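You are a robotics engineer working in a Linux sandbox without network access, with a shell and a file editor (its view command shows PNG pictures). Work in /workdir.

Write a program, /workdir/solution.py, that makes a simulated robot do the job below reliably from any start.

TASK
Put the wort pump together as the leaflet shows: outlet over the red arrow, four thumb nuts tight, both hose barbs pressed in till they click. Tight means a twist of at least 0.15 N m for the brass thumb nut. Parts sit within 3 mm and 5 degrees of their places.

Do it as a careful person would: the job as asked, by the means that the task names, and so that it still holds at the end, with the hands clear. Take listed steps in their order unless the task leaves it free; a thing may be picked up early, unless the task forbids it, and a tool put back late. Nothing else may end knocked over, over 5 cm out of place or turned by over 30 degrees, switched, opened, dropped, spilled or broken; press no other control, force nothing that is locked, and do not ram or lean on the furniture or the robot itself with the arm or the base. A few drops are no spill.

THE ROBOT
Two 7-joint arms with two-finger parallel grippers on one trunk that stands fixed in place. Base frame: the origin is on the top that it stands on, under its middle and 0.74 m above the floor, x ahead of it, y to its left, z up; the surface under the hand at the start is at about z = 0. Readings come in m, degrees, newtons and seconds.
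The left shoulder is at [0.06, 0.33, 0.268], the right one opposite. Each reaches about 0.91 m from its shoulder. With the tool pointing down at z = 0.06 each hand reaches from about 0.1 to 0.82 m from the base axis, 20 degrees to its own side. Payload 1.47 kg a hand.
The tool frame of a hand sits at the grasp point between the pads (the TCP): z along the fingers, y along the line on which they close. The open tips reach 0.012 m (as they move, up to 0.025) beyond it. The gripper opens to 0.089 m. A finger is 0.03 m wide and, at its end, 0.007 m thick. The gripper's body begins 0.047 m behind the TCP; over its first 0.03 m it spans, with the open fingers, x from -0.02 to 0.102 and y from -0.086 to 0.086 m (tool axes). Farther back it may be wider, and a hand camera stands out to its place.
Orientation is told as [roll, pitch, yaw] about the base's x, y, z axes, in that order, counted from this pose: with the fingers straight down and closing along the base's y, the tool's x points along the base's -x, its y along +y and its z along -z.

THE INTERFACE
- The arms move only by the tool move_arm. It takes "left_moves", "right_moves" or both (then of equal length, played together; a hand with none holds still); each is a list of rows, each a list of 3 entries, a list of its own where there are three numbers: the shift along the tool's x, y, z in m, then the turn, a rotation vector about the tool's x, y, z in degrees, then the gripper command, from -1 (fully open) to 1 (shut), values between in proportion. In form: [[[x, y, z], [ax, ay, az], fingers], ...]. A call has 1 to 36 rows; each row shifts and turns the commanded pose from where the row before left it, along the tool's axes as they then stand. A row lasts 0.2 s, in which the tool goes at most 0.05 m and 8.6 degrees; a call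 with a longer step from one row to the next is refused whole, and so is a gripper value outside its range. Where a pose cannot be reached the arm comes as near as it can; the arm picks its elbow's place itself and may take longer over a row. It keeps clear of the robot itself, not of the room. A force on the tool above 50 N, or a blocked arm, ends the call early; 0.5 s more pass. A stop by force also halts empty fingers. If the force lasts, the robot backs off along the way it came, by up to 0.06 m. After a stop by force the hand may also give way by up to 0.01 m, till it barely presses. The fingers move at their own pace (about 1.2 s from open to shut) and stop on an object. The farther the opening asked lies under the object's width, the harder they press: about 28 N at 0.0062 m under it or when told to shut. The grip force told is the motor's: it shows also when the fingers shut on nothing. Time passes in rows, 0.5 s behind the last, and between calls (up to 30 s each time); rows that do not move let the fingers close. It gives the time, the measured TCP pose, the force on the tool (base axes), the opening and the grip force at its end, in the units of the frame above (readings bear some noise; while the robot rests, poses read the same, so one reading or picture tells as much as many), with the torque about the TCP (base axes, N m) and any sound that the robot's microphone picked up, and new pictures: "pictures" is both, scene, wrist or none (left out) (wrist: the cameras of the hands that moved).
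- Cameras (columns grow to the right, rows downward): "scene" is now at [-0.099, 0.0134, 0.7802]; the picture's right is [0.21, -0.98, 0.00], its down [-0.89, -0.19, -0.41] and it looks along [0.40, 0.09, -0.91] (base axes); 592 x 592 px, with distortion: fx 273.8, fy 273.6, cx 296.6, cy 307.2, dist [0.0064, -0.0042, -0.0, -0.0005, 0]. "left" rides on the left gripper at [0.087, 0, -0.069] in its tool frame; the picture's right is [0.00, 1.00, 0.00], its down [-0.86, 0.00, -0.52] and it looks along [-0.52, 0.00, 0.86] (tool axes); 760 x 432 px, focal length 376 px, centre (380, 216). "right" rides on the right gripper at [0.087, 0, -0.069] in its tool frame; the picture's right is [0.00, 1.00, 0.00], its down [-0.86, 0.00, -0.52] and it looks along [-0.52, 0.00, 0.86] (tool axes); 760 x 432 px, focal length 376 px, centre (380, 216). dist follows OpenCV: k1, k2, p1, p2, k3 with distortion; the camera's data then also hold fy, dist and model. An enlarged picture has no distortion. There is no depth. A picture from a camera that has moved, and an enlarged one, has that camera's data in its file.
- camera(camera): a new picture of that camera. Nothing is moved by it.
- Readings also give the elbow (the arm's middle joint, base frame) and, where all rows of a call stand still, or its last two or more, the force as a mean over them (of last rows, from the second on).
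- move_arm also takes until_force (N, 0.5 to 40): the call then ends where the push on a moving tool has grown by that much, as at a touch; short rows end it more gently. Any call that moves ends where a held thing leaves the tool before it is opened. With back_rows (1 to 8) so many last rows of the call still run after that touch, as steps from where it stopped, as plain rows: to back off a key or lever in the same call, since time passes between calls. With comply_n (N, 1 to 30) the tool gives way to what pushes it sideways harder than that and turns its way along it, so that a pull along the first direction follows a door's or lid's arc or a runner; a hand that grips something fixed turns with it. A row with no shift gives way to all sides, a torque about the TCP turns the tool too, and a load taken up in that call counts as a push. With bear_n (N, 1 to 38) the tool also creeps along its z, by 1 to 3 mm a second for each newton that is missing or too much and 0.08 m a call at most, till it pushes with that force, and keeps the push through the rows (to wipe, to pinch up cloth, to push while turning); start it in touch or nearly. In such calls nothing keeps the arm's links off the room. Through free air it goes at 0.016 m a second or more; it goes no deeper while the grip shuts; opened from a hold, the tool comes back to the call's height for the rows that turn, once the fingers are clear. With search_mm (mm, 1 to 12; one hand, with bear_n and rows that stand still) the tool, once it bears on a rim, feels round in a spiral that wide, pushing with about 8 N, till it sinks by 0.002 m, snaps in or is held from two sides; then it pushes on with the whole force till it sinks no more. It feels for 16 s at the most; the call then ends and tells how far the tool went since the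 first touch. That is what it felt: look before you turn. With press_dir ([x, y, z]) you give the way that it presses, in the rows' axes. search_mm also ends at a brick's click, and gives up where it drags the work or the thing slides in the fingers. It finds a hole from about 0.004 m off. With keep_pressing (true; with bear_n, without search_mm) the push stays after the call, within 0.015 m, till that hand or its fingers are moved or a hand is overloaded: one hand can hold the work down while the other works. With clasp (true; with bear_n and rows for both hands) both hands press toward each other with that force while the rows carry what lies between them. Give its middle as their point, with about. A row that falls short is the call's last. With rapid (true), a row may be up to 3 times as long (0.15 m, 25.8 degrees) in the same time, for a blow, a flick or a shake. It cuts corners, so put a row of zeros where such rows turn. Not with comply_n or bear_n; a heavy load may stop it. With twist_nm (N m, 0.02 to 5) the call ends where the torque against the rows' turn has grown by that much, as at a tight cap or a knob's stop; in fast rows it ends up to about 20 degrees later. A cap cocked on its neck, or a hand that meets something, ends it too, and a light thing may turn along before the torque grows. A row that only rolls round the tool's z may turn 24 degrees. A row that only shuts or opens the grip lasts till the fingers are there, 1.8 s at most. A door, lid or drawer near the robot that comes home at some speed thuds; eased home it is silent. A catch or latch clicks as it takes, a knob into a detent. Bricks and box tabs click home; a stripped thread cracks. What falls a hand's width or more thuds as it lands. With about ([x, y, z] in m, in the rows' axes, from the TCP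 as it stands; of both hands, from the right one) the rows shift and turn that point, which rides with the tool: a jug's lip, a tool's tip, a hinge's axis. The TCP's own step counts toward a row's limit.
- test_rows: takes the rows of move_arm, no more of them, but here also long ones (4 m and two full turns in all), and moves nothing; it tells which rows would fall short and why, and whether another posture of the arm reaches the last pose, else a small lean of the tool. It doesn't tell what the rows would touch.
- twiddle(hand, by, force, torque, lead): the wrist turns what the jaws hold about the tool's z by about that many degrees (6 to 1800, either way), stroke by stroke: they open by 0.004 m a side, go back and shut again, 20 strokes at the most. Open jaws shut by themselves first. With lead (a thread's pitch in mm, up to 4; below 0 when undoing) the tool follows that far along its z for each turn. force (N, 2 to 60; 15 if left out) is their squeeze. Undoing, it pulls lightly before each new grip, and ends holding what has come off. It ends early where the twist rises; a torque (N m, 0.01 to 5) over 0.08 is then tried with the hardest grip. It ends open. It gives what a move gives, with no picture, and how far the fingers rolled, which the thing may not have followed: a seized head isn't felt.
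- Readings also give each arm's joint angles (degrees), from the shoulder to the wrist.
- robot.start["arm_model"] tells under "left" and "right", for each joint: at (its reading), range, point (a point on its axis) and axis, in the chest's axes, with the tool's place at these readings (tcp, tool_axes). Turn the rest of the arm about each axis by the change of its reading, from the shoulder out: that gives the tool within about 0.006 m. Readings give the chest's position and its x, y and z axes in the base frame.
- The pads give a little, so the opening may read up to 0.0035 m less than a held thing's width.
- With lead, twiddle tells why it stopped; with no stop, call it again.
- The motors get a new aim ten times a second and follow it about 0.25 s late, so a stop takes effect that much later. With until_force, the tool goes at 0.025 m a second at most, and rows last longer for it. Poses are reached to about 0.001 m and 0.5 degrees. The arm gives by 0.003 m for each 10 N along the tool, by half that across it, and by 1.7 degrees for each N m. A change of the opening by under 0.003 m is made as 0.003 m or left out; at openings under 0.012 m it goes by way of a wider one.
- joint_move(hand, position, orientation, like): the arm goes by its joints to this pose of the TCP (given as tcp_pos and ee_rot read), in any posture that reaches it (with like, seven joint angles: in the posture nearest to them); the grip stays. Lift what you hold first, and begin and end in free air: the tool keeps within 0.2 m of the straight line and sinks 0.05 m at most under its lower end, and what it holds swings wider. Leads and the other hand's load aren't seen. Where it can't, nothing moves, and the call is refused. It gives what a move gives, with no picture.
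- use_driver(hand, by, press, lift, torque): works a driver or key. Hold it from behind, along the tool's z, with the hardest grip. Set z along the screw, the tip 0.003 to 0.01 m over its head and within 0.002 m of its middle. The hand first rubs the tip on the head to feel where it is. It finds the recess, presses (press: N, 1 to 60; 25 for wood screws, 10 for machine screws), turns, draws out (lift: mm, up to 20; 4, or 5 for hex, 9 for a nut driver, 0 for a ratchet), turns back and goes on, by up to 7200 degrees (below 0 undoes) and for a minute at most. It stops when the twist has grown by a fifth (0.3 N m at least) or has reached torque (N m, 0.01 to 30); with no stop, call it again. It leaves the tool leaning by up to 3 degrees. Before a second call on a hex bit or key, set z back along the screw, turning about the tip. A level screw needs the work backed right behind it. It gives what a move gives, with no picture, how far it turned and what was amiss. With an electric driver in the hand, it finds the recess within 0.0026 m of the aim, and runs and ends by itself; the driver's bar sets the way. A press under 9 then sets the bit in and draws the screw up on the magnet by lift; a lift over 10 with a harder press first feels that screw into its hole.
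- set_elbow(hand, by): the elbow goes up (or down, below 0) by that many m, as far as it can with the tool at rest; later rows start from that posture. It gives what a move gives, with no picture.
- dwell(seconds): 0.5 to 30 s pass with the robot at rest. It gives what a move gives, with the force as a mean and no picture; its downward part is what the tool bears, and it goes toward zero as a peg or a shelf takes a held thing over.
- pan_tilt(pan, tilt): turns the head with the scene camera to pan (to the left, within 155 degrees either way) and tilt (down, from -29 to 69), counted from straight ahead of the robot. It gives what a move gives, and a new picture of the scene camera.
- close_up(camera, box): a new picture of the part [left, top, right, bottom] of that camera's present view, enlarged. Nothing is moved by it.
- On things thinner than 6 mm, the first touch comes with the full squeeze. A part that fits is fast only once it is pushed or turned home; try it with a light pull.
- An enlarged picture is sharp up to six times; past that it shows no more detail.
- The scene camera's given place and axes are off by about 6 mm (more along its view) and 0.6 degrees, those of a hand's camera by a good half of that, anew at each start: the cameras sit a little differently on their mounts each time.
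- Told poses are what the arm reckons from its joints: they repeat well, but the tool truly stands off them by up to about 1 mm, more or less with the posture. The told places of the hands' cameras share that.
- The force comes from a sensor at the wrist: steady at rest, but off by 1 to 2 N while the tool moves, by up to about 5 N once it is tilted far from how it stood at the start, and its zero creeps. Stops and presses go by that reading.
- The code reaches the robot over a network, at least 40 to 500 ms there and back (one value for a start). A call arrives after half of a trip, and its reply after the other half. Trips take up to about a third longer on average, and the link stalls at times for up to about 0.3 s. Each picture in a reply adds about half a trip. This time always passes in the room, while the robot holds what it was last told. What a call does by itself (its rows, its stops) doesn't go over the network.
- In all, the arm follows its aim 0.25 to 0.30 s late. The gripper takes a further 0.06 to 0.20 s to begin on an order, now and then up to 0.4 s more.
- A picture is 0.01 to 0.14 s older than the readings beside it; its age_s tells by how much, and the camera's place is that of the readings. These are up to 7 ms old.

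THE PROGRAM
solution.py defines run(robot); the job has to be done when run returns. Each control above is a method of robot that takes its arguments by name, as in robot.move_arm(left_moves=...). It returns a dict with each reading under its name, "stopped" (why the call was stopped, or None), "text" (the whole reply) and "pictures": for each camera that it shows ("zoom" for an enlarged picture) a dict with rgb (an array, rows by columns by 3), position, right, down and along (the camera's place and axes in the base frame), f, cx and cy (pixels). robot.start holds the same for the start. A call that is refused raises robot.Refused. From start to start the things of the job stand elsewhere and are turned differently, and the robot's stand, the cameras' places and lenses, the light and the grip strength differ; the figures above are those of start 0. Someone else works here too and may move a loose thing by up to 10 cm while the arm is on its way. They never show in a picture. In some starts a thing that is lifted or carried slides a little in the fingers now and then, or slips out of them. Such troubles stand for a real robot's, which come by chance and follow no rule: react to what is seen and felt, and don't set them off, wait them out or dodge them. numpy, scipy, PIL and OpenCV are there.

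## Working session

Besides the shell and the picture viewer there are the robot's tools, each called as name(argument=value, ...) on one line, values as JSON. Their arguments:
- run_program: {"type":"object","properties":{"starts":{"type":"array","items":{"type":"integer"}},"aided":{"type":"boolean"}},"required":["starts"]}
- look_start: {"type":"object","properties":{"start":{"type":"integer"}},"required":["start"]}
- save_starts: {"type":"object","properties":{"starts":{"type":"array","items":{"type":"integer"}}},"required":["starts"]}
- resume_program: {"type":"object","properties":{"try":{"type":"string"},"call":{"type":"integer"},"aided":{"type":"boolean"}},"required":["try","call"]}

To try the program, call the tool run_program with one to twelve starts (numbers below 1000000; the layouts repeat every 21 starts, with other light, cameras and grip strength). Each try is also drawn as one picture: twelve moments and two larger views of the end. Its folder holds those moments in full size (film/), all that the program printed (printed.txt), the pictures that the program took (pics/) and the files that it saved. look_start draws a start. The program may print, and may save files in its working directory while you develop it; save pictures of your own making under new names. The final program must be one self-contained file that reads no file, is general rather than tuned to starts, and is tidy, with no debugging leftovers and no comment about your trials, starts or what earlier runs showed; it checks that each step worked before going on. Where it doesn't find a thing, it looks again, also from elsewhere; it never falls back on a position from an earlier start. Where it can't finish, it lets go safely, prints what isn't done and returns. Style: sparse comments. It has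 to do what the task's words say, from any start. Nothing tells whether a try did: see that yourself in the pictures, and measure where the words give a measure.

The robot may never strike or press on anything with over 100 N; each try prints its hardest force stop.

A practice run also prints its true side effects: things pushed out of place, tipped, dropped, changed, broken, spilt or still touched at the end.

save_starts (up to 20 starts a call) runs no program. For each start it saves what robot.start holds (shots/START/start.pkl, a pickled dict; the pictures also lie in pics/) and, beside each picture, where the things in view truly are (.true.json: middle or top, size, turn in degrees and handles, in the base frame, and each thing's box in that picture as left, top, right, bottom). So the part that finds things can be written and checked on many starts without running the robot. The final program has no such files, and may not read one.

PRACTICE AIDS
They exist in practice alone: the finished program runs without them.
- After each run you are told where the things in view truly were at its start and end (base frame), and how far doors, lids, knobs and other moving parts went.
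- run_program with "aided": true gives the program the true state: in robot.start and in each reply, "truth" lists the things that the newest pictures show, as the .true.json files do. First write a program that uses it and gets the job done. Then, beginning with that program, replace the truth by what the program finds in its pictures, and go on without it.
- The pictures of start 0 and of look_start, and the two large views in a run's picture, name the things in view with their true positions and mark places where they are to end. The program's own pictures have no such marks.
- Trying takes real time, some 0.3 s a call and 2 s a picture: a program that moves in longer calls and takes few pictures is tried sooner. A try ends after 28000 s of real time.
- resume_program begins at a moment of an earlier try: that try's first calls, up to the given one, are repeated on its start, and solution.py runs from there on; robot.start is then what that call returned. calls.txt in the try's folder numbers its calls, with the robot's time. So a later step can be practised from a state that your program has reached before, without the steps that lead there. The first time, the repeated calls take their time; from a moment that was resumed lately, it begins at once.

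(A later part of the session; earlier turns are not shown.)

```bash
cd /workdir; cat src/60_world.py
```

```text
# ---------------------------------------------------------------- what lies where

LABEL = np.array([(x, y, 0.008) for x in np.linspace(0.048, 0.07, 8) for y in np.linspace(-0.02, 0.02, 12)])


def level(T, z=0.0):
    return frame(yawed(heading(T[:3, 0])), (T[0, 3], T[1, 3], z))


class World(Rig):
    """Keeps track of the parts."""

    def __init__(self, robot):
        super().__init__(robot)
        self.motor = self.board = None
        self.arrow_seen = self.stale = False
        self.barren = []
        self.doubt = 0.03

    @property
    def fitted(self):
        return [part for part in self.parts if part.seat is not None and part is not self.motor]

    def wanted(self, kind):
        return COUNTS[kind] - sum(part.kind == kind for part in self.fitted)

    def loose(self, kind):
        return sorted((p for p in self.parts if p.kind == kind and p.seat is None), key=lambda p: -p.score)

    def around(self, part, margin=0.0):
        return [solid for other in self.parts if other is not part for solid in other.solids(margin)]

    def move_motor(self, T):
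        for part in [self.motor] + self.fitted:
            part.T = T @ part.seat

    def note(self, view, hand=None):
        """Take in the loose parts that a view shows, and forget those that it shows to be gone."""
        known = [self.motor, self.board] + self.fitted
        seen = detect(view, [kind for kind in COUNTS if self.wanted(kind)], self.bench, known, self.fallen)
        view = view.behind(s for p in known for s in p.solids(0.003))
        for part in seen:
            part.score *= 1.3 if hand else 1
            part.doubtful = part.kind in self.fallen
        for old in [p for p in self.parts if p not in known]:
            twin = min(seen, key=lambda p: np.linalg.norm(p.middle - old.middle), default=None)
            same = twin and twin.kind == old.kind
            near = max(0.025, 0.7 * max(2 * old.shape.radius, old.shape.height)) if same else 0.014
            if twin and np.linalg.norm(twin.middle - old.middle) < near:
                seen.remove(twin)
                if old.located or twin.score < (0.6 if hand else 1) * old.score:
                    continue
                if same and abs(twin.tilt - old.tilt) > 20:
                    twin.T = shifted(old.T, (twin.middle - old.middle) * (1, 1, 0))
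                old.kind, old.shape, old.T, old.score = twin.kind, twin.shape, twin.T, twin.score
            elif (hand and view.contains(view.project(old.middle), 40) and view.outline(old.shape, old.T)[3] > 0.9
                  and align(view, old.shape, old.T, 0.012)[0] < LOOKS[old.kind][2] and not old.located):
                self.miss(old)
        self.parts += seen
        for kind in COUNTS:
            ranked = self.loose(kind)
            self.parts = [p for p in self.parts if p not in ranked[self.wanted(kind):]
                          or p.located or p.score > 0.7 * ranked[0].score]
        self.unseen &= ~view.shows(self.spots, 25)
        return view

    # ---- with the head's camera

    def find_large(self, whole, kind):
        pixels = [p for mask in colour_masks(whole)[LOOKS[kind][0]] for p in blobs_of(whole, mask, 0.05)]
        for spot in [s for s in whole.hit(np.reshape(pixels, (-1, 2)), 0.03) if on_bench(self.bench, s)][:3]:
            found = detect(self.look_from_head(whole, spot, 0.42), [kind], self.bench)
            if found:
                return found[0]
        return None

    def overview(self, swivel=0):
        """Fold the arms away and take a picture of the bench with the head's camera."""
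        for hand in self.hands:
            self.park(hand)
        pan = heading(apply(self.bench, (-0.45, 0, 0)) - self.robot.start["pictures"]["scene"]["position"])
        return View(self.call("pan_tilt", pan=pan + swivel, tilt=60)["pictures"]["scene"], self.head_mount)

    def scan(self, whole):
        return [self.note(self.look_from_head(whole, apply(self.bench, (x, y, 0)), 0.5))
                for x in (-0.22, -0.62) for y in (0.36, 0, -0.36)]

    def survey(self):
        """Find the room, the motor and the board, set the cameras right by them, and then find the parts."""
        self.parts, self.clutter, self.head_mount, self.arrow_seen = [], 0.15, np.eye(4), False
        self.map_room(View(self.robot.start["pictures"]["scene"]), 0.015)
        whole = self.overview(self.random.uniform(-15, 15) if self.variety else 0)
        self.map_room(whole, 0.015)
        self.motor, self.board = self.find_large(whole, "motor"), self.find_large(whole, "board")
        if not (self.motor and self.board):
            raise Setback("the motor or the parts board is not to be seen")
        self.motor.seat, self.parts, self.clutter = np.eye(4), [self.motor, self.board], 0.06
        seen = self.landmarks()
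        self.calibrate(min(self.hands, key=lambda hand: self.random.normal(0, self.variety)
                           + abs(np.linalg.norm(hand.arm.base - self.motor.T[:3, 3]) - 0.42)))
        self.calibrate_head(whole, seen if self.measure_board() else seen[:1])
        whole = self.overview()
        self.map_room(whole, 0.0)
        self.find_board(whole)
        grid = np.mgrid[-BENCH[0] + 0.02:-0.02:0.025, -BENCH[1] / 2 + 0.02:BENCH[1] / 2:0.025, 0.012:1]
        spots = apply(self.bench, grid.reshape(3, -1).T)
        room = gap_to_solids(spots[:, None], np.zeros(1), self.room + CAMERA_MAST + self.motor.solids())
        self.spots = spots[(room > 0.005) & np.all([np.linalg.norm(spots - h.arm.base, axis=1) > 0.07
                                                    for h in self.hands], 0)]
        self.spots[self.board.solids()[0].distance(self.spots) < 0, 2] += BOARD_TOP
        self.unseen = np.ones(len(self.spots), bool)
        self.scan(whole)
        self.clutter, self.stale = 0.025, False

    def landmarks(self):
        return np.array([apply(self.motor.T, (0, 0, 0.06)), apply(self.board.T, (0, 0, BOARD_TOP))])

    def calibrate_head(self, whole, seen):
        """Find how the head's camera sits on its mount, from where it saw the landmarks."""
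        spread = np.array([0.006, 0.006, 0.01, 0.6, 0.6, 0.6])

        def misses(x):
            truly = apply(inverse(whole.T @ nudged(np.eye(4), x * spread)), self.landmarks()[:len(seen)])
            pixels = whole.centre + whole.f * truly[:, :2] / truly[:, 2:]
            return np.r_[2 * (pixels - whole.project(seen)).ravel(), x]

        x = least_squares(misses, np.zeros(6)).x
        dbg("head", (seen - self.landmarks()[:len(seen)]).round(3).tolist(), x.round(1), misses(x)[:-6].round(1))
        self.head_mount = nudged(np.eye(4), x * spread)

    def find_board(self, whole):
        board = self.find_large(whole, "board")
        dbg("board again", board and (board.middle - self.board.middle).round(3))
        if board and np.linalg.norm(board.middle - self.board.middle) > 0.008:
            self.parts = [p for p in self.parts
                          if p is self.board or self.board.solids()[0].distance(p.middle * (1, 1, 0)) > 0]
            self.board.T = board.T

    def resurvey(self):
        """Look over the bench again, since something is not where it was."""
        whole = self.overview(self.random.uniform(-8, 8))
        view, stack = self.look_from_head(whole, self.motor.middle, 0.42), Stack(self.fitted)
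        match, T = max((align(view, stack, level(self.motor.T) @ frame(yawed(yaw)), 0.13)
                        for yaw in range(-42, 43, 6)), key=lambda trial: trial[0])
        T = fit(view, stack, T, yaw_spread(self.motor.shape, T), reach=0.004)[1]
        dbg("resurvey", round(match, 2), (T - self.motor.T)[:3, 3].round(3), round(angle_between(T, self.motor.T), 1))
        if match > 0.25 and (np.linalg.norm((T - self.motor.T)[:3, 3]) > 0.012 or angle_between(T, self.motor.T) > 4):
            self.move_motor(T)
        self.find_board(whole)
        self.stale, self.doubt = False, 0.03
        return self.scan(whole)

    # ---- with the hands' cameras

    def calibrate(self, hand):
        """Find how the hand's camera sits on its mount, from views of the motor from several sides."""
        target, stack = apply(self.motor.T, (0, 0, 0.075)), Stack(self.fitted)
        hand.mount, hand.calibrated = np.eye(4), False
        viewpoints = self.viewpoints(hand, target, 0.25, (0, 30), self.motor.halo())
        if len(viewpoints[0]) < 4:
            raise Setback(f"the {hand.name} camera cannot look at the motor")
        views = self.views_around(hand, target, 0.21, viewpoints, 4)
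        guesses = [self.match_pump(view, 0.04) for view in views]
        base = level(np.mean(guesses, 0))

        def motor(x):
            return nudged(base, x[6:])

        def place(x):
            return [v.T @ inverse(nudged(np.eye(4), x[:6])) @ inverse(v.T) @ motor(x) for v in views]

        spread = np.array([0.004] * 3 + [0.4] * 3 + [0.01, 0.01, 0.0004, 0.05, 0.05, 2])
        corners = box((-0.05, -0.05, 0.01), (0.05, 0.05, 0.11)).corners()
        start = least_squares(lambda x: np.r_[np.concatenate(
            [(apply(T, corners) - apply(G, corners)).ravel() / 0.001 for T, G in zip(place(x * spread), guesses)]), x],
            np.zeros(12)).x * spread
        x, share = adjust(stack, views, place, spread, (4, 3, 2.5, 2, 2), start=start)
        dbg("calibrated", hand.name, round(share, 2), (x[:6] * [1000, 1000, 1000, 1, 1, 1]).round(2), motor(x)[:3, 3].round(4))
        if share < 0.35:
            raise Setback(f"the {hand.name} camera's views of the motor do not agree")
        hand.mount = nudged(np.eye(4), x[:6])
        self.move_motor(motor(x))
        if not self.arrow_seen:
            self.find_arrow(views, place(x))
        hand.calibrated = True

    def find_arrow(self, views, frames):
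        """Turn the motor's frame so that its x points to the red label."""
        red = np.zeros(2)
        for view, T in zip(views, frames):
            mask = colour_masks(view)["red"][0]
            for side in (0, 1):
                pixels = view.project(apply(T, LABEL @ yawed(180 * side)))
                u, v = np.round(pixels[view.contains(pixels)]).astype(int).T
                red[side] += mask[v, u].sum()
        if red.max() < 15 + 4 * red.min():
            raise Setback("the red arrow is not to be seen")
        self.arrow_seen = True
        self.move_motor(self.motor.T @ frame(yawed(180 * np.argmax(red))))

    def match_pump(self, view, reach):
        """The motor's frame as this view shows it."""
        stack = Stack(self.fitted)
        match, T = align(view, stack, level(self.motor.T), reach)
        share, T = fit(view, stack, T, (0.003, 0.003, 0.002, 0.25, 0.25, 1.5), reach=0.002)
        dbg("pump", round(match, 2), round(share, 2), ((T - self.motor.T)[:3, 3] * 1000).round(1), round(angle_between(T, self.motor.T), 2))
        keep(view, stack, T, "pump")
        if share < (0.3 if match > 0.2 else 0.45):
            self.stale = True
            raise Setback("the pump is not where it was")
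        return T

    def face(self, target, distance, leans, points):
        """Aim the better placed hand's camera at a target, so that most of the points show. Gives that hand."""
        options = [(merit + 0.6 * hand.calibrated, hand, q) for hand in self.hands
                   for merit, q, _ in zip(*self.viewpoints(hand, target, distance, leans, points))]
        if not options:
            return None
        _, hand, q = max(options, key=lambda option: option[0])
        self.travel(hand, q)
        return hand

    def measure_board(self):
        """Find the board closely, and tell whether that worked."""
        board = self.board
        hand = self.face(board.middle, 0.3, (15, 30), board.halo())
        if hand:
            view = self.look(hand).behind(self.motor.solids())
            share, T = fit(view, board.shape, align(view, board.shape, board.T, 0.045)[1],
                           yaw_spread(board.shape, board.T), reach=0.006)
            dbg("board", hand.name, round(share, 2), T[:3, 3].round(4))
            keep(view, board.shape, T, "board")
            if share > 0.3:
                board.T = T
        return hand and share > 0.3

    def inspect(self, target):
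        """Look at the bench around a point."""
        near = self.spots[np.linalg.norm((self.spots - target)[:, :2], axis=1) < 0.12]
        unseen = self.spots[self.unseen & (np.linalg.norm((self.spots - target)[:, :2], axis=1) < 0.12)]
        hand = self.face(target, 0.3, (0, 15, 30, 50), np.vstack([[target] * 20, near[::4], unseen]))
        return [self.note(self.look(hand), hand)] if hand else []

    def circle(self, part, distance, span, count):
        """Enlarged pictures of a part from several sides."""
        options = [(hand, self.viewpoints(hand, part.middle, distance, (-15, 0, 15, 50), part.halo()))
                   for hand in self.hands]
        hand, viewpoints = max(options, key=lambda option: len(option[1][0]) * (1 + option[0].calibrated))
        if len(viewpoints[0]) < 2:
            return []
        if not hand.calibrated:
            self.calibrate(hand)
        return self.views_around(hand, part.middle, span, viewpoints, count)

    def locate(self, part):
        """Find how a part lies, however that is; tell whether it is there at all."""
        size = max(2.9 * part.shape.radius, part.shape.height)
        views = [view.behind(self.around(part)) for view in self.circle(part, 0.15 + size / 2, 1.2 * size + 0.05, 3)]
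        T = triangulate(views, part.kind, part.middle) if views else None
        if T is None:
            return False
        part.T, part.score, part.doubtful, part.located = T, 1.2, False, True
        return not any(other.kind == part.kind and np.linalg.norm(other.middle - part.middle) < 0.011
                       for other in self.parts if other is not part)

    # ---- searching

    def settle_doubts(self, kind):
        for part in [part for part in self.loose(kind) if part.doubtful]:
            if not self.locate(part) and (part.score < 0.6 or self.variety < 0.12):
                self.miss(part)
            part.doubtful, part.located = False, True

    def follow_up(self, kind, views, near, count):
        """Look closely at whatever in the views may be a fallen part of this kind, till that many are known."""
        self.settle_doubts(kind)
        places = [place for view in views if kind in self.fallen and self.count(kind) < count
                  for place in traces_of(view, kind, self.bench, self.parts)]
        tries = 0
        for place in sorted(places, key=lambda place: np.linalg.norm(place - near)):
            fresh = all(np.linalg.norm(place - other) > 0.025 for other in self.barren)
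            if fresh and tries < 3 and self.count(kind) < count:
                part, tries = Part(kind, posed(kind, np.eye(3), place)), tries + 1
                dbg("trace", kind, place.round(3))
                if self.locate(part):
                    self.parts.append(part)
                else:
                    self.barren.append(place)

    def search(self, kind):
        """Look for a part of this kind that has gone astray, and on till at least one loose one is known."""
        self.settle_doubts(kind)
        near, count = self.astray.get(kind, (self.motor.middle, 0))
        looks = [lambda: self.inspect(near * (1, 1, 0) + 0.012 * UP), self.resurvey,
                 lambda: self.circle(self.motor, 0.25, 0.24, 3)]
        for look in looks:
            if self.count(kind) < count:
                self.follow_up(kind, look(), near, count)
        self.astray.pop(kind, None)
        while self.unseen.any() and not self.loose(kind):
            spots = self.spots[self.unseen]
            crowd = (np.linalg.norm(spots[:, None] - spots, axis=2) < 0.08).sum(1)
            target = spots[np.argmax(0.005 * crowd * (not count) - np.linalg.norm(spots - near, axis=1))]
            dbg("inspect", kind, target.round(2), self.unseen.sum())
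            self.unseen &= np.linalg.norm(self.spots - target, axis=1) > 0.04
            self.follow_up(kind, self.inspect(target), near, self.count(kind) + 1)
        if not self.loose(kind):
            self.unseen, self.barren = np.linalg.norm(self.spots - near, axis=1) < 0.4 + 4 * self.variety, []
            self.fallen.add(kind)
            self.astray[kind] = near, self.count(kind) + 1
            raise Setback(f"no {kind} is to be seen")
```

```bash
cd /workdir; cat src/50_rig.py
```

```text
# ---------------------------------------------------------------- the robot

SWIVELS = (0, -35, 35)
CARRY_STEP, CARRY_TURN = 0.025, 7.0


class Setback(Exception):
    """A step did not work; it may be tried again."""


def grip_for(opening):
    return float(np.interp(opening, (0, 0.0079, 0.022, 0.0446, 0.067, FULL_OPEN), (1, 0.8, 0.5, 0, -0.5, -1)))


class Hand:
    def __init__(self, name, start):
        self.name = name
        self.arm = Arm(start["arm_model"][name], np.array(start["chest position"]))
        self.focal = start["pictures"][name]["f"]
        self.picture_size = np.array(start["pictures"][name]["rgb"].shape[1::-1])
        self.aim = None
        self.opening = FULL_OPEN
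        self.mount = np.eye(4)
        self.calibrated = False
        self.load = None
        self.hold = None


class Rig:
    """Motion and cameras, with the obstacles that are known so far."""

    def __init__(self, robot):
        self.robot, self.state = robot, robot.start
        self.hands = [Hand(name, robot.start) for name in HANDS]
        for hand in self.hands:
            hand.aim = self.pose(hand)
        self.room, self.parts, self.clutter = [], [], 0.15
        self.fallen, self.astray = set(), {}
        self.head_mount = np.eye(4)
        self.dead_ends, self.clicks = [], 0
        self.variety, self.random = 0.0, np.random.default_rng(0)

    def call(self, control, **arguments):
        reply = getattr(self.robot, control)(**arguments)
        if "left_tcp_pos" in reply:
            self.state = reply
            self.clicks += "snap" in reply["text"] or "click" in reply["text"]
        return reply

    def read(self, hand, what):
        return np.array(self.state[f"{hand.name}_{what}"], float)

    def pose(self, hand):
        R = Rotation.from_euler("xyz", self.read(hand, "ee_rot"), degrees=True).as_matrix()
        return frame(R @ FINGERS_DOWN, self.read(hand, "tcp_pos"))

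    def joints(self, hand):
        return self.read(hand, "joint angles")

    def width(self, hand):
        return float(self.read(hand, "width"))

    def other(self, hand):
        return self.hands[hand is self.hands[0]]

    def solids(self, exact=None):
        """All obstacles, with a margin beside the loose parts except the one named exact."""
        solids = self.room + CAMERA_MAST
        for part in self.parts:
            margin = 0.002 * (part.seat is None and part is not exact)
            solids += [solid.at(shifted(part.T, -margin * UP), margin) for solid in part.shape.solids]
        return solids

    @contextmanager
    def without(self, part):
        parts, self.parts = self.parts, [other for other in self.parts if other is not part]
        try:
            yield
        finally:
            self.parts = parts

    def count(self, kind):
        return sum(part.kind == kind for part in self.parts)

    def miss(self, part):
        """Note that a part is not where it was, and has to be looked for near there."""
        self.parts = [other for other in self.parts if other is not part]
        if self.count(part.kind) < COUNTS[part.kind]:
            self.fallen.add(part.kind)
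            self.astray[part.kind] = part.middle, self.count(part.kind) + 1

    def balls(self, hand):
        """The hand as it is now; the last ball stands for what it holds."""
        balls = hand_balls(max(self.width(hand), hand.opening))
        if hand.load:
            shape = hand.load.shape
            middle = apply(hand.hold.T, shape.middle)
            balls = np.vstack([balls, [*middle, np.hypot(1.6 * shape.radius, shape.height / 2)]])
        return balls

    def body(self, hand, q=None):
        return arm_balls(hand.arm, self.joints(hand)[None] if q is None else q, self.balls(hand))

    # ---- moves

    def play(self, hand, rows, goal, **options):
        """Run rows that lead to the goal frame."""
        reply = self.call("move_arm", **{hand.name + "_moves": rows}, **options)
        now = self.pose(hand)
        lost = np.linalg.norm(now[:3, 3] - goal[:3, 3]) > 0.0025 or angle_between(now, goal) > 1.2
        hand.aim = now if reply["stopped"] or lost or "bear_n" in options else goal
        return reply

    def line(self, hand, goal=None, opening=None, step=0.035, **options):
        """Move the tool straight to the goal frame."""
        goal = hand.aim if goal is None else goal
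        hand.opening = hand.opening if opening is None else min(opening, FULL_OPEN)
        shift = goal[:3, 3] - hand.aim[:3, 3]
        spin = Rotation.from_matrix(goal[:3, :3] @ hand.aim[:3, :3].T).as_rotvec()
        count = int(np.clip(np.ceil(max(np.linalg.norm(shift) / step, np.degrees(np.linalg.norm(spin)) / 7)), 1, 36))
        rows = []
        for i in range(count):
            R = Rotation.from_rotvec(spin * i / count).as_matrix() @ hand.aim[:3, :3]
            rows.append([(R.T @ shift / count).tolist(), np.degrees(R.T @ spin / count).tolist(), grip_for(hand.opening)])
        return self.play(hand, rows, goal, **options)

    def glide(self, hand, goal, step, touch=0.0):
        """A move in which nothing should be touched, unless within that much of the goal."""
        stopped = self.line(hand, goal, step=step, until_force=7)["stopped"]
        self.check_load(hand)
        if np.linalg.norm(self.pose(hand)[:3, 3] - goal[:3, 3]) > (touch if stopped else 0.004):
            self.dead_ends.append(goal)
            raise Setback(f"the {hand.name} hand did not get where it should")

    def rise(self, hand):
        self.line(hand, shifted(hand.aim, 0.04 * UP), step=0.01)
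        self.line(hand, shifted(hand.aim, 0.03 * UP))

    def holds(self, hand, width):
        return width - 0.0048 < self.width(hand) < width + 0.0018 and self.read(hand, "finger_force") > 8

    def check_load(self, hand):
        """Make sure that the hand still holds its part."""
        if hand.load and not self.holds(hand, hand.hold.width):
            self.call("dwell", seconds=0.5)
            if not self.holds(hand, hand.hold.width):
                part, hand.load.T = hand.load, self.pose(hand) @ hand.hold.T
                hand.load = hand.hold = None
                self.miss(part)
                raise Setback(f"the {part.kind} has left the {hand.name} hand")

    def gaps(self, hand):
        """A function that gives for each posture the gaps around the arm, and its height above the clutter."""
        balls, solids, other = self.balls(hand), self.solids() + [TABLE], self.body(self.other(hand))

        def measure(q):
            centres, radii = self.body(hand, q)
            return np.c_[(*arm_gaps(hand.arm, q, balls, solids, other),
                          (centres[..., 2] - radii)[:, 6:].min(1) - self.clutter)]

        return measure

    def swing(self, hand, q, splits=2):
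        start = self.joints(hand)
        T = hand.arm.forward(q)[2][0]
        angles = Rotation.from_matrix(T[:3, :3] @ FINGERS_DOWN).as_euler("xyz", degrees=True)
        try:
            reply = self.call("joint_move", hand=hand.name, position=T[:3, 3].tolist(),
                              orientation=angles.tolist(), like=q.tolist())
        except self.robot.Refused as why:
            if not splits:
                self.dead_ends.append(T)
                raise Setback(f"the {hand.name} arm refused a move: {why}")
            self.swing(hand, (start + q) / 2, splits - 1)
            return self.swing(hand, q, splits - 1)
        hand.aim = self.pose(hand) if reply["stopped"] else T
        self.check_load(hand)
        if reply["stopped"]:
            raise Setback(f"the {hand.name} arm stopped: {reply['stopped']}")

    def carry(self, hand, q):
        """Take a load gently along the way of a joint move, by rows, where the arm can keep to that way."""
        arm, start = hand.arm, self.joints(hand)
        shares = np.linspace(0, 1, 40)
        tools = arm.forward(start + shares[:, None] * (q - start))[2]
        along = np.cumsum([0] + [max(np.linalg.norm((B - A)[:3, 3]) / CARRY_STEP, angle_between(A, B) / CARRY_TURN)
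                                 for A, B in zip(tools, tools[1:])])
        shares = np.interp(np.linspace(0, along[-1], int(along[-1]) + 2), along, shares)[1:]
        planned = start + shares[:, None] * (q - start)
        tools, postures, rows = arm.forward(planned)[2], [start[None]], []
        for before, tool in zip([hand.aim, *tools], tools):
            posture, reached = arm.solve(tool[None], postures[-1])
            move = inverse(before) @ tool
            if not reached[0] or angle_between(before, tool) > 8.5:
                return
            postures.append(posture)
            rows.append([move[:3, 3].tolist(), Rotation.from_matrix(move[:3, :3]).as_rotvec(degrees=True).tolist(), 1])
        gaps = self.gaps(hand)
        if len(rows) <= 36 and (gaps(np.vstack(postures[1:])) > np.minimum(gaps(planned), 0.025) - 0.006).all():
            stopped = self.play(hand, rows, tools[-1])["stopped"]
            self.check_load(hand)
            if stopped:
                raise Setback(f"the {hand.name} arm stopped: {stopped}")

    def travel(self, hand, q, then=()):
        """Go to a posture by way of free air, with the other arm out of the way of it and of those after it."""
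        postures = [*np.linspace(self.joints(hand), q, 6)[1:], *then]
        self.make_way(hand, postures, 0.09)
        route = self.route(hand, q, (0.025,))
        if route is None:
            self.make_way(hand, postures, 0.3)
        self.follow(hand, q, route)

    def route(self, hand, q, rooms):
        routes = (find_route(hand.arm, self.joints(hand), q, self.gaps(hand), room, self.random) for room in rooms)
        return next((route for route in routes if route), None)

    def follow(self, hand, q, route=None):
        if np.abs(q - self.joints(hand)).max() < 1:
            return
        route = route or self.route(hand, q, (0.025, 0.015, 0.008))
        if route is None:
            self.dead_ends.append(hand.arm.forward(q)[2][0])
            raise Setback(f"no free way for the {hand.name} arm")
        for stop in route:
            start = self.joints(hand)
            change = np.abs(stop - start)
            pieces = change.max() // 50 if hand.load else change[:6].max() // 70
            for posture in np.linspace(start, stop, int(pieces) + 2)[1:]:
                if hand.load:
                    self.carry(hand, posture)
                if not hand.load or np.abs(posture - self.joints(hand)).max() > 5 or self.off(hand, posture):
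                    self.swing(hand, posture)

    def off(self, hand, q):
        tool = hand.arm.forward(q)[2][0]
        return np.linalg.norm((tool - hand.aim)[:3, 3]) > 0.002 or angle_between(tool, hand.aim) > 1

    def rests(self, hand):
        """Folded postures high above the bench, turned to various sides, that keep clear of the room."""
        q = np.array([(hand.arm.sense * turned, -45, 0, 115, 0, 110, 0) for turned in range(-120, 121, 15)], float)
        q[:, 6] = np.clip(self.joints(hand)[6], -120, 120)
        centres, radii = self.body(hand, q)
        return q[gap_to_solids(centres[:, 6:], radii[6:], self.room + CAMERA_MAST) > 0.035]

    def park(self, hand):
        rests = self.rests(hand)
        self.follow(hand, rests[np.argmin(np.abs(rests[:, 0]))])

    def make_way(self, hand, postures, room):
        """Turn the idle arm away, if it leaves less than this room around these postures of the working one."""
        idle = self.other(hand)
        centres, radii = self.body(hand, np.array(postures))
        options = np.vstack([self.joints(idle), self.rests(idle)])
        bodies, other_radii = self.body(idle, options)
        gaps = np.array([gap_between(centres, radii, b[None, 5:], other_radii[5:]).min() for b in bodies])
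        if gaps[0] > min(room, gaps.max() - 0.005):
            return
        present = gap_between(bodies, other_radii, *self.body(hand))
        merit = np.minimum(gaps, room + 0.03) - 1e-4 * np.abs(options[:, 0]) - (present < 0.02)
        self.follow(idle, options[1 + np.argmax(merit[1:])])

    def leeway(self, hand, q, balls, solids):
        """For each posture the room around the links, that around the hand, and the degrees left to the joints."""
        centres, radii = self.body(self.other(hand))
        column = centres[:, :5], radii[:5] + (0, 0, 0, 0.005, 0.025)
        slack = np.c_[q - hand.arm.low, hand.arm.high - q, q[:, 3] - 18].min(1)
        return (*(gaps.min(1) for gaps in arm_gaps(hand.arm, q, balls, solids, column)), slack)

    def reach(self, hand, tools, balls, rise=0.0, back=0.0, exact=None):
        """For each tool frame, the merit of the best way to it, and the postures at that way's start and end.

        The way comes along the tool for the length back, and then straight down by rise."""
        tools, arm = np.asarray(tools), hand.arm
        merits, ways = np.full(len(tools), -np.inf), np.zeros((len(tools), 2, 7))
        solids = self.solids(exact) + [TABLE]
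        above = frame(p=UP * rise) @ tools
        behind = above @ frame(p=(0, 0, -back))
        free = np.linalg.norm(tools[:, :2, 3] - arm.base[:2], axis=1) < 1.0
        for stage in (tools, above, (above + behind) / 2):
            free &= gap_to_solids(placed_balls(stage, balls), balls[:, 3], solids) > 0
        index, upper = arm.postures(behind[free], SWIVELS) if free.any() else ([], None)
        if not len(index):
            return merits, ways
        index = np.flatnonzero(free)[index]
        lower, reached = arm.solve(tools[index], upper)
        links, fingers, slack = np.min([self.leeway(hand, q, balls, solids) for q in (upper, lower)], 0)
        merit = (10 * np.minimum(links, 0.04) + 30 * np.minimum(fingers, 0.008) + 0.012 * np.minimum(slack, 20)
                 - 0.002 * np.abs(upper[:, 2]) - 0.0006 * np.abs(upper - self.joints(hand)).max(1)
                 + self.variety * self.random.uniform(-1, 1, len(upper)))
        for end in self.dead_ends:
            merit -= [0.4 * any(np.linalg.norm((T - end)[:3, 3]) < 0.035 and angle_between(T, end) < 20
                                for T in (tools[k], behind[k])) for k in index]
        for k in np.flatnonzero(reached & (links > 0.006) & (fingers > -0.0003) & (slack > 4)):
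            if merit[k] > merits[index[k]]:
                merits[index[k]], ways[index[k]] = merit[k], (upper[k], lower[k])
        return merits, ways

    # ---- cameras

    def blockers(self, hand=None):
        """What may stand between the bench and a hand's camera, or the head's."""
        things = self.room + CAMERA_MAST[:-1]
        for each in self.hands:
            centres, radii = self.body(each)
            count = 6 if each is hand else len(radii)
            things.append(Balls(centres[0, :count], radii[:count]))
        if hand:
            things += finger_solids(self.pose(hand), self.width(hand))
        return things

    def viewpoints(self, hand, target, distance, leans, points):
        """Ways to aim a hand's camera at a target, the better the more of the points show: merits, postures, tools."""
        tools = np.array([frame(R, target - R @ (CAMERA_AT + distance * CAMERA_LOOK))
                          for lean in leans for R in (tool_axes(yaw, lean) for yaw in range(0, 360, 15))])
        merits, ways = self.reach(hand, tools, self.balls(hand) + (0, 0, 0, 0.012))
        if np.isfinite(merits).sum() < 8 and distance < 0.3:
            return self.viewpoints(hand, target, distance + 0.045, leans, points)
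        blockers = self.room + CAMERA_MAST[:-1] + [solid for part in self.parts for solid in part.solids()]
        blockers += [Balls(centres[0, :5], radii[:5]) for centres, radii in map(self.body, self.hands)]
        shown = np.array([np.isfinite(merit) and 1 - hidden(blockers, apply(tool, CAMERA_AT), points).mean()
                          for merit, tool in zip(merits, tools)], float)
        good = shown > 0.5 * shown.max()
        return (merits + 2 * shown)[good], ways[good, 0], tools[good]

    def views_around(self, hand, target, span, viewpoints, count):
        """Enlarged pictures of a target from those of the viewpoints that lie far apart."""
        merits, postures, tools = viewpoints
        sights = tools[:, :3, :3] @ CAMERA_LOOK
        apart = (np.array([[angle_between(A, B) for A in tools] for B in tools]) / 2
                 + np.degrees(np.arccos(np.clip(sights @ sights.T, -1, 1))))
        chosen, views = [int(np.argmax(merits))], []
        while len(chosen) < min(count, len(tools)):
            nearest = apart[chosen].min(0)
            chosen.append(int(np.argmax(np.where(nearest > 1, nearest + 100 * merits, -np.inf))))
        for k in sorted(chosen, key=lambda k: postures[k, 6]):
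            self.travel(hand, postures[k])
            views.append(self.look(hand, target, span))
        return views

    def look(self, hand, at=None, span=None):
        """A picture from a hand's camera, enlarged to show about span metres around a point if one is given."""
        if at is None:
            picture = self.call("camera", camera=hand.name)["pictures"][hand.name]
            return View(picture, hand.mount, self.blockers(hand))
        size, across = hand.picture_size, np.array([0, 1.0, 0])
        camera = frame(np.c_[across, np.cross(CAMERA_LOOK, across), CAMERA_LOOK], CAMERA_AT)
        x, y, z = apply(inverse(self.pose(hand) @ camera @ hand.mount), at)
        z = max(z, 0.03)
        half = size / 2 / np.clip(size[1] * z / hand.focal / span, 1, 6)
        middle = np.clip(size / 2 + hand.focal * np.array([x, y]) / z, half, size - half)
        crop = [int(round(v)) for v in (*(middle - half), *(middle + half))]
        return View(self.call("close_up", camera=hand.name, box=crop)["pictures"]["zoom"], hand.mount,
                    self.blockers(hand))

    def look_from_head(self, whole, at, span):
        half = min(whole.size[0] / 2, span / 2 * whole.scale(at))
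        middle = np.clip(whole.project(at), half, whole.size - half)
        crop = [int(round(v)) for v in (*(middle - half), *(middle + half))]
        return View(self.call("close_up", camera="scene", box=crop)["pictures"]["zoom"], self.head_mount,
                    self.blockers())

    def map_room(self, view, doubt):
        self.bench = find_bench(view)
        self.leaflet = find_leaflet(view, self.bench)
        depth, half = BENCH[0], BENCH[1] / 2
        wall = box((0, -3, -1), (1, 3, 2), 0.018 + doubt)
        beside = [box((-depth, s * (half + 0.35) - 0.3, -1), (0, s * (half + 0.35) + 0.3, 0.24)) for s in (1, -1)]
        sheet = box((0, -LEAFLET_WIDTH / 2, -0.01), (0.1, LEAFLET_WIDTH / 2, LEAFLET_SLANT), 0.009 + doubt)
        self.room = [s.at(self.bench) for s in [wall] + beside] + [sheet.at(self.leaflet)]
```

```bash
cd /workdir; for r in 114 117 123 115 121 105 113 118 120 106; do echo == $r; grep -h "^stroke" runs/030_start$r/out.txt | awk '$3=="True"{printf "%s:%s ", $2, $NF; n++} $3=="False"{if(n>0){print ""; n=0}}' | cut -c1-420 | head -5; echo; grep -m1 -o "w 0.02[0-9]* [0-9.]*" runs/030_start$r/out.txt; done
```

```text
== 114
2188:-0.16 2194:0.24 2200:0.21 2206:0.26 
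2139:-0.11 2145:0.08 2151:0.1 2157:0.11 2163:0.15 2169:0.19 2175:0.17 2181:0.24 2187:0.25 
2182:-0.13 2188:0.11 2194:0.05 2200:0.19 2206:0.2 2212:0.23 2218:0.22 2224:0.17 2230:0.11 2236:0.07 2242:-0.11 2243:-0.09 2243:-0.1 2244:-0.07 2244:-0.05 2245:-0.07 2245:-0.06 2246:-0.1 2245:-0.06 2246:-0.02 2246:-0.06 2247:-0.08 2248:-0.1 2248:-0.1 2249:-0.1 2250:-0.12 2250:-0.12 2251:-0.14 2252:-0.11 2252:-0.13 2253:-0.14 2255:-0.16 2255:-0.2 2256:-0.2 2257:-0.2 2258:-0.2 2260:-0.17 2262:-0.24 2265:-0.17 2266:-0.19

w 0.0221 27.3
== 117
2189:-0.1 2195:0.13 2201:0.14 2207:0.21 2213:0.27 
2144:-0.08 2150:0.11 2156:0.16 2162:0.21 2168:0.13 2174:0.21 2180:0.3 
2178:-0.04 2184:0.12 2190:0.14 2196:0.03 2202:0.14 2208:0.2 2214:0.23 2220:0.24 2226:0.17 2232:0.11 2238:0.05 2242:-0.16 2243:-0.11 2243:-0.08 2244:-0.15 2245:-0.07 2245:-0.07 2245:-0.11 2246:-0.12 2247:-0.05 2247:-0.08 2247:-0.07 2247:-0.08 2247:-0.13 2248:-0.1 2249:-0.11 2249:-0.07 2249:-0.05 2250:-0.05 2250:-0.05 2250:-0.06 2250:0.12 2256:0.22 2262:0.2 2268:0.11 2274:0.07 2278:-0.17 2279:-0.11 2279:-0.1 2279:-0.11
2166:-0.04 2172:0.09 2178:0.13 2184:0.06 2190:0.15 2196:0.15 2202:0.2 2208:0.17 2214:0.13 2220:0.1 2226:0.06 2228:-0.15 2230:-0.17 2231:-0.17 2231:-0.11 2232:-0.05 2233:-0.05 2233:-0.09 2234:-0.03 2234:-0.04 2234:-0.08 2235:-0.06 2235:-0.06 2235:-0.07 2235:-0.03 2236:-0.04 2236:-0.1 2236:-0.08 2236:-0.07 2238:-0.09 2238:-0.06 2238:-0.09 2238:-0.1 2238:-0.09 2240:-0.15 2240:-0.11 2241:-0.1 2242:-0.17 2243:-0.13 2243:-

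w 0.0212 27.4
== 123
2190:-0.18 2196:0.22 2201:0.23 2207:0.28 
2142:-0.14 2148:0.1 2154:0.14 2160:0.12 2166:0.18 2172:0.18 2178:0.19 2184:0.24 2190:0.22 2196:0.21 2202:0.15 2208:0.08 2216:-0.14 2217:-0.13 2217:-0.06 2218:-0.08 2218:-0.09 2219:-0.03 2219:-0.07 2219:-0.07 2219:-0.09 2220:-0.07 2220:-0.08 2220:-0.07 2221:-0.09 2222:-0.09 2222:-0.11 2223:-0.11 2224:-0.12 2224:-0.13 2225:-0.16 2226:-0.15 2226:-0.15 2227:-0.16 2228:-0.2 2229:-0.21 2231:-0.19 2233:-0.24 2235:-0.27 2238
2189:-0.12 2195:0.07 2201:0.22 2207:0.26 
2179:-0.12 2185:0.12 2191:0.04 2197:0.15 2203:0.18 2209:0.26 2:-0.14 8:0.35 

w 0.0217 28.1
== 115
2185:-0.12 2191:0.19 2197:0.23 2203:0.26 
2143:-0.1 2149:0.12 2155:0.17 2161:0.09 2167:0.15 2173:0.25 
2177:-0.05 2183:0.06 2189:0.09 2195:0.16 2201:0.15 2207:0.27 
2168:-0.14 2174:0.14 2180:0.12 2186:0.05 2192:0.18 2198:0.24 2204:0.27 12:-0.14 18:0.28 

w 0.0221 28.4
== 121
2248:-0.12 2254:0.16 2260:0.14 2266:0.02 2272:0.14 2278:0.21 2284:0.23 2290:0.23 2296:0.15 2302:0.08 2312:-0.09 2313:-0.07 2314:-0.09 2315:-0.05 2315:-0.03 2315:-0.06 2316:-0.06 2316:-0.05 2316:-0.06 2316:-0.07 2316:0.13 2322:0.19 2328:0.1 2334:0.08 2343:-0.09 2344:-0.12 2344:-0.02 2344:-0.11 2346:-0.04 2346:-0.06 2347:-0.05 2347:-0.02 2347:-0.04 2347:-0.05 2348:-0.06 2348:-0.07 2349:-0.08 2349:-0.08 2349:-0.1 2350:-
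2140:-0.07 2146:0.13 2152:0.11 2158:0.13 2164:0.18 2170:0.24 2176:0.27 
2179:-0.16 2185:0.25 
2177:-0.1 2183:0.18 2189:0.21 2195:0.14 2201:0.06 2207:0.1 2213:0.26 1:-0.15 7:0.15 13:0.11 19:0.14 25:0.3 

w 0.022 27.8
== 105
2193:-0.13 2199:0.16 2205:0.19 2211:0.21 2217:0.27 
2154:-0.11 2160:0.15 2166:0.17 2172:0.18 2178:0.16 2184:0.1 2190:0.08 2196:0.17 2202:0.26 
2180:-0.17 2186:0.18 2190:0.3 
2187:-0.09 2193:0.28 7:-0.19 12:0.32 

w 0.0213 27.9
== 113
2184:-0.11 2191:0.17 2197:0.21 2203:0.27 
2193:-0.06 2199:0.06 2205:0.12 2211:0.11 2217:0.13 2223:0.16 2229:0.17 2235:0.19 2241:0.28 
2176:-0.12 2182:0.11 2188:0.06 2194:0.09 2200:0.21 2206:0.25 
2176:-0.09 2182:0.12 2188:0.07 2194:0.17 2200:0.16 2206:0.28 6:-0.21 12:0.18 18:0.28 

w 0.0212 27.7
== 118
2185:-0.02 2191:0.2 2197:0.18 2203:0.21 2209:0.13 2215:0.03 2221:0.13 2227:0.29 
2145:0.0 2151:0.11 2157:0.11 2163:0.17 2169:0.2 2175:0.24 2181:0.21 2187:0.29 
2178:-0.1 2184:0.09 2190:0.02 2196:0.1 2202:0.17 2208:0.27 

w 0.022 27.6
== 120
2185:-0.12 2191:0.11 2197:0.16 2203:0.18 2209:0.24 2215:0.27 
2133:-0.11 2139:0.11 2145:0.08 2151:0.1 2157:0.14 2163:0.16 2169:0.17 2175:0.21 2181:0.21 2187:0.29 

w 0.0211 27.4
== 106
2184:-0.14 2190:0.1 2196:0.12 2202:0.15 2208:0.23 2214:0.24 2220:0.22 2226:0.17 2232:0.1 2238:0.03 2241:-0.14 2242:-0.1 2243:-0.09 2244:-0.09 2244:-0.08 2244:-0.07 2245:-0.08 2246:-0.07 2246:-0.06 2246:-0.04 2247:-0.01 2247:-0.06 2247:-0.07 2248:-0.08 2248:-0.09 2249:-0.06 2249:-0.09 2249:-0.1 2251:-0.15 2251:-0.11 2252:-0.12 2253:-0.01 2254:-0.16 2254:-0.16 2255:-0.18 2257:-0.21 2258:-0.18 2259:-0.19 2262:-0.15 2265
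2154:-0.06 2160:0.08 2166:0.11 2172:0.22 2178:0.15 2184:0.2 2190:0.27 
2179:-0.07 2185:0.25 

w 0.0212 27.5
```

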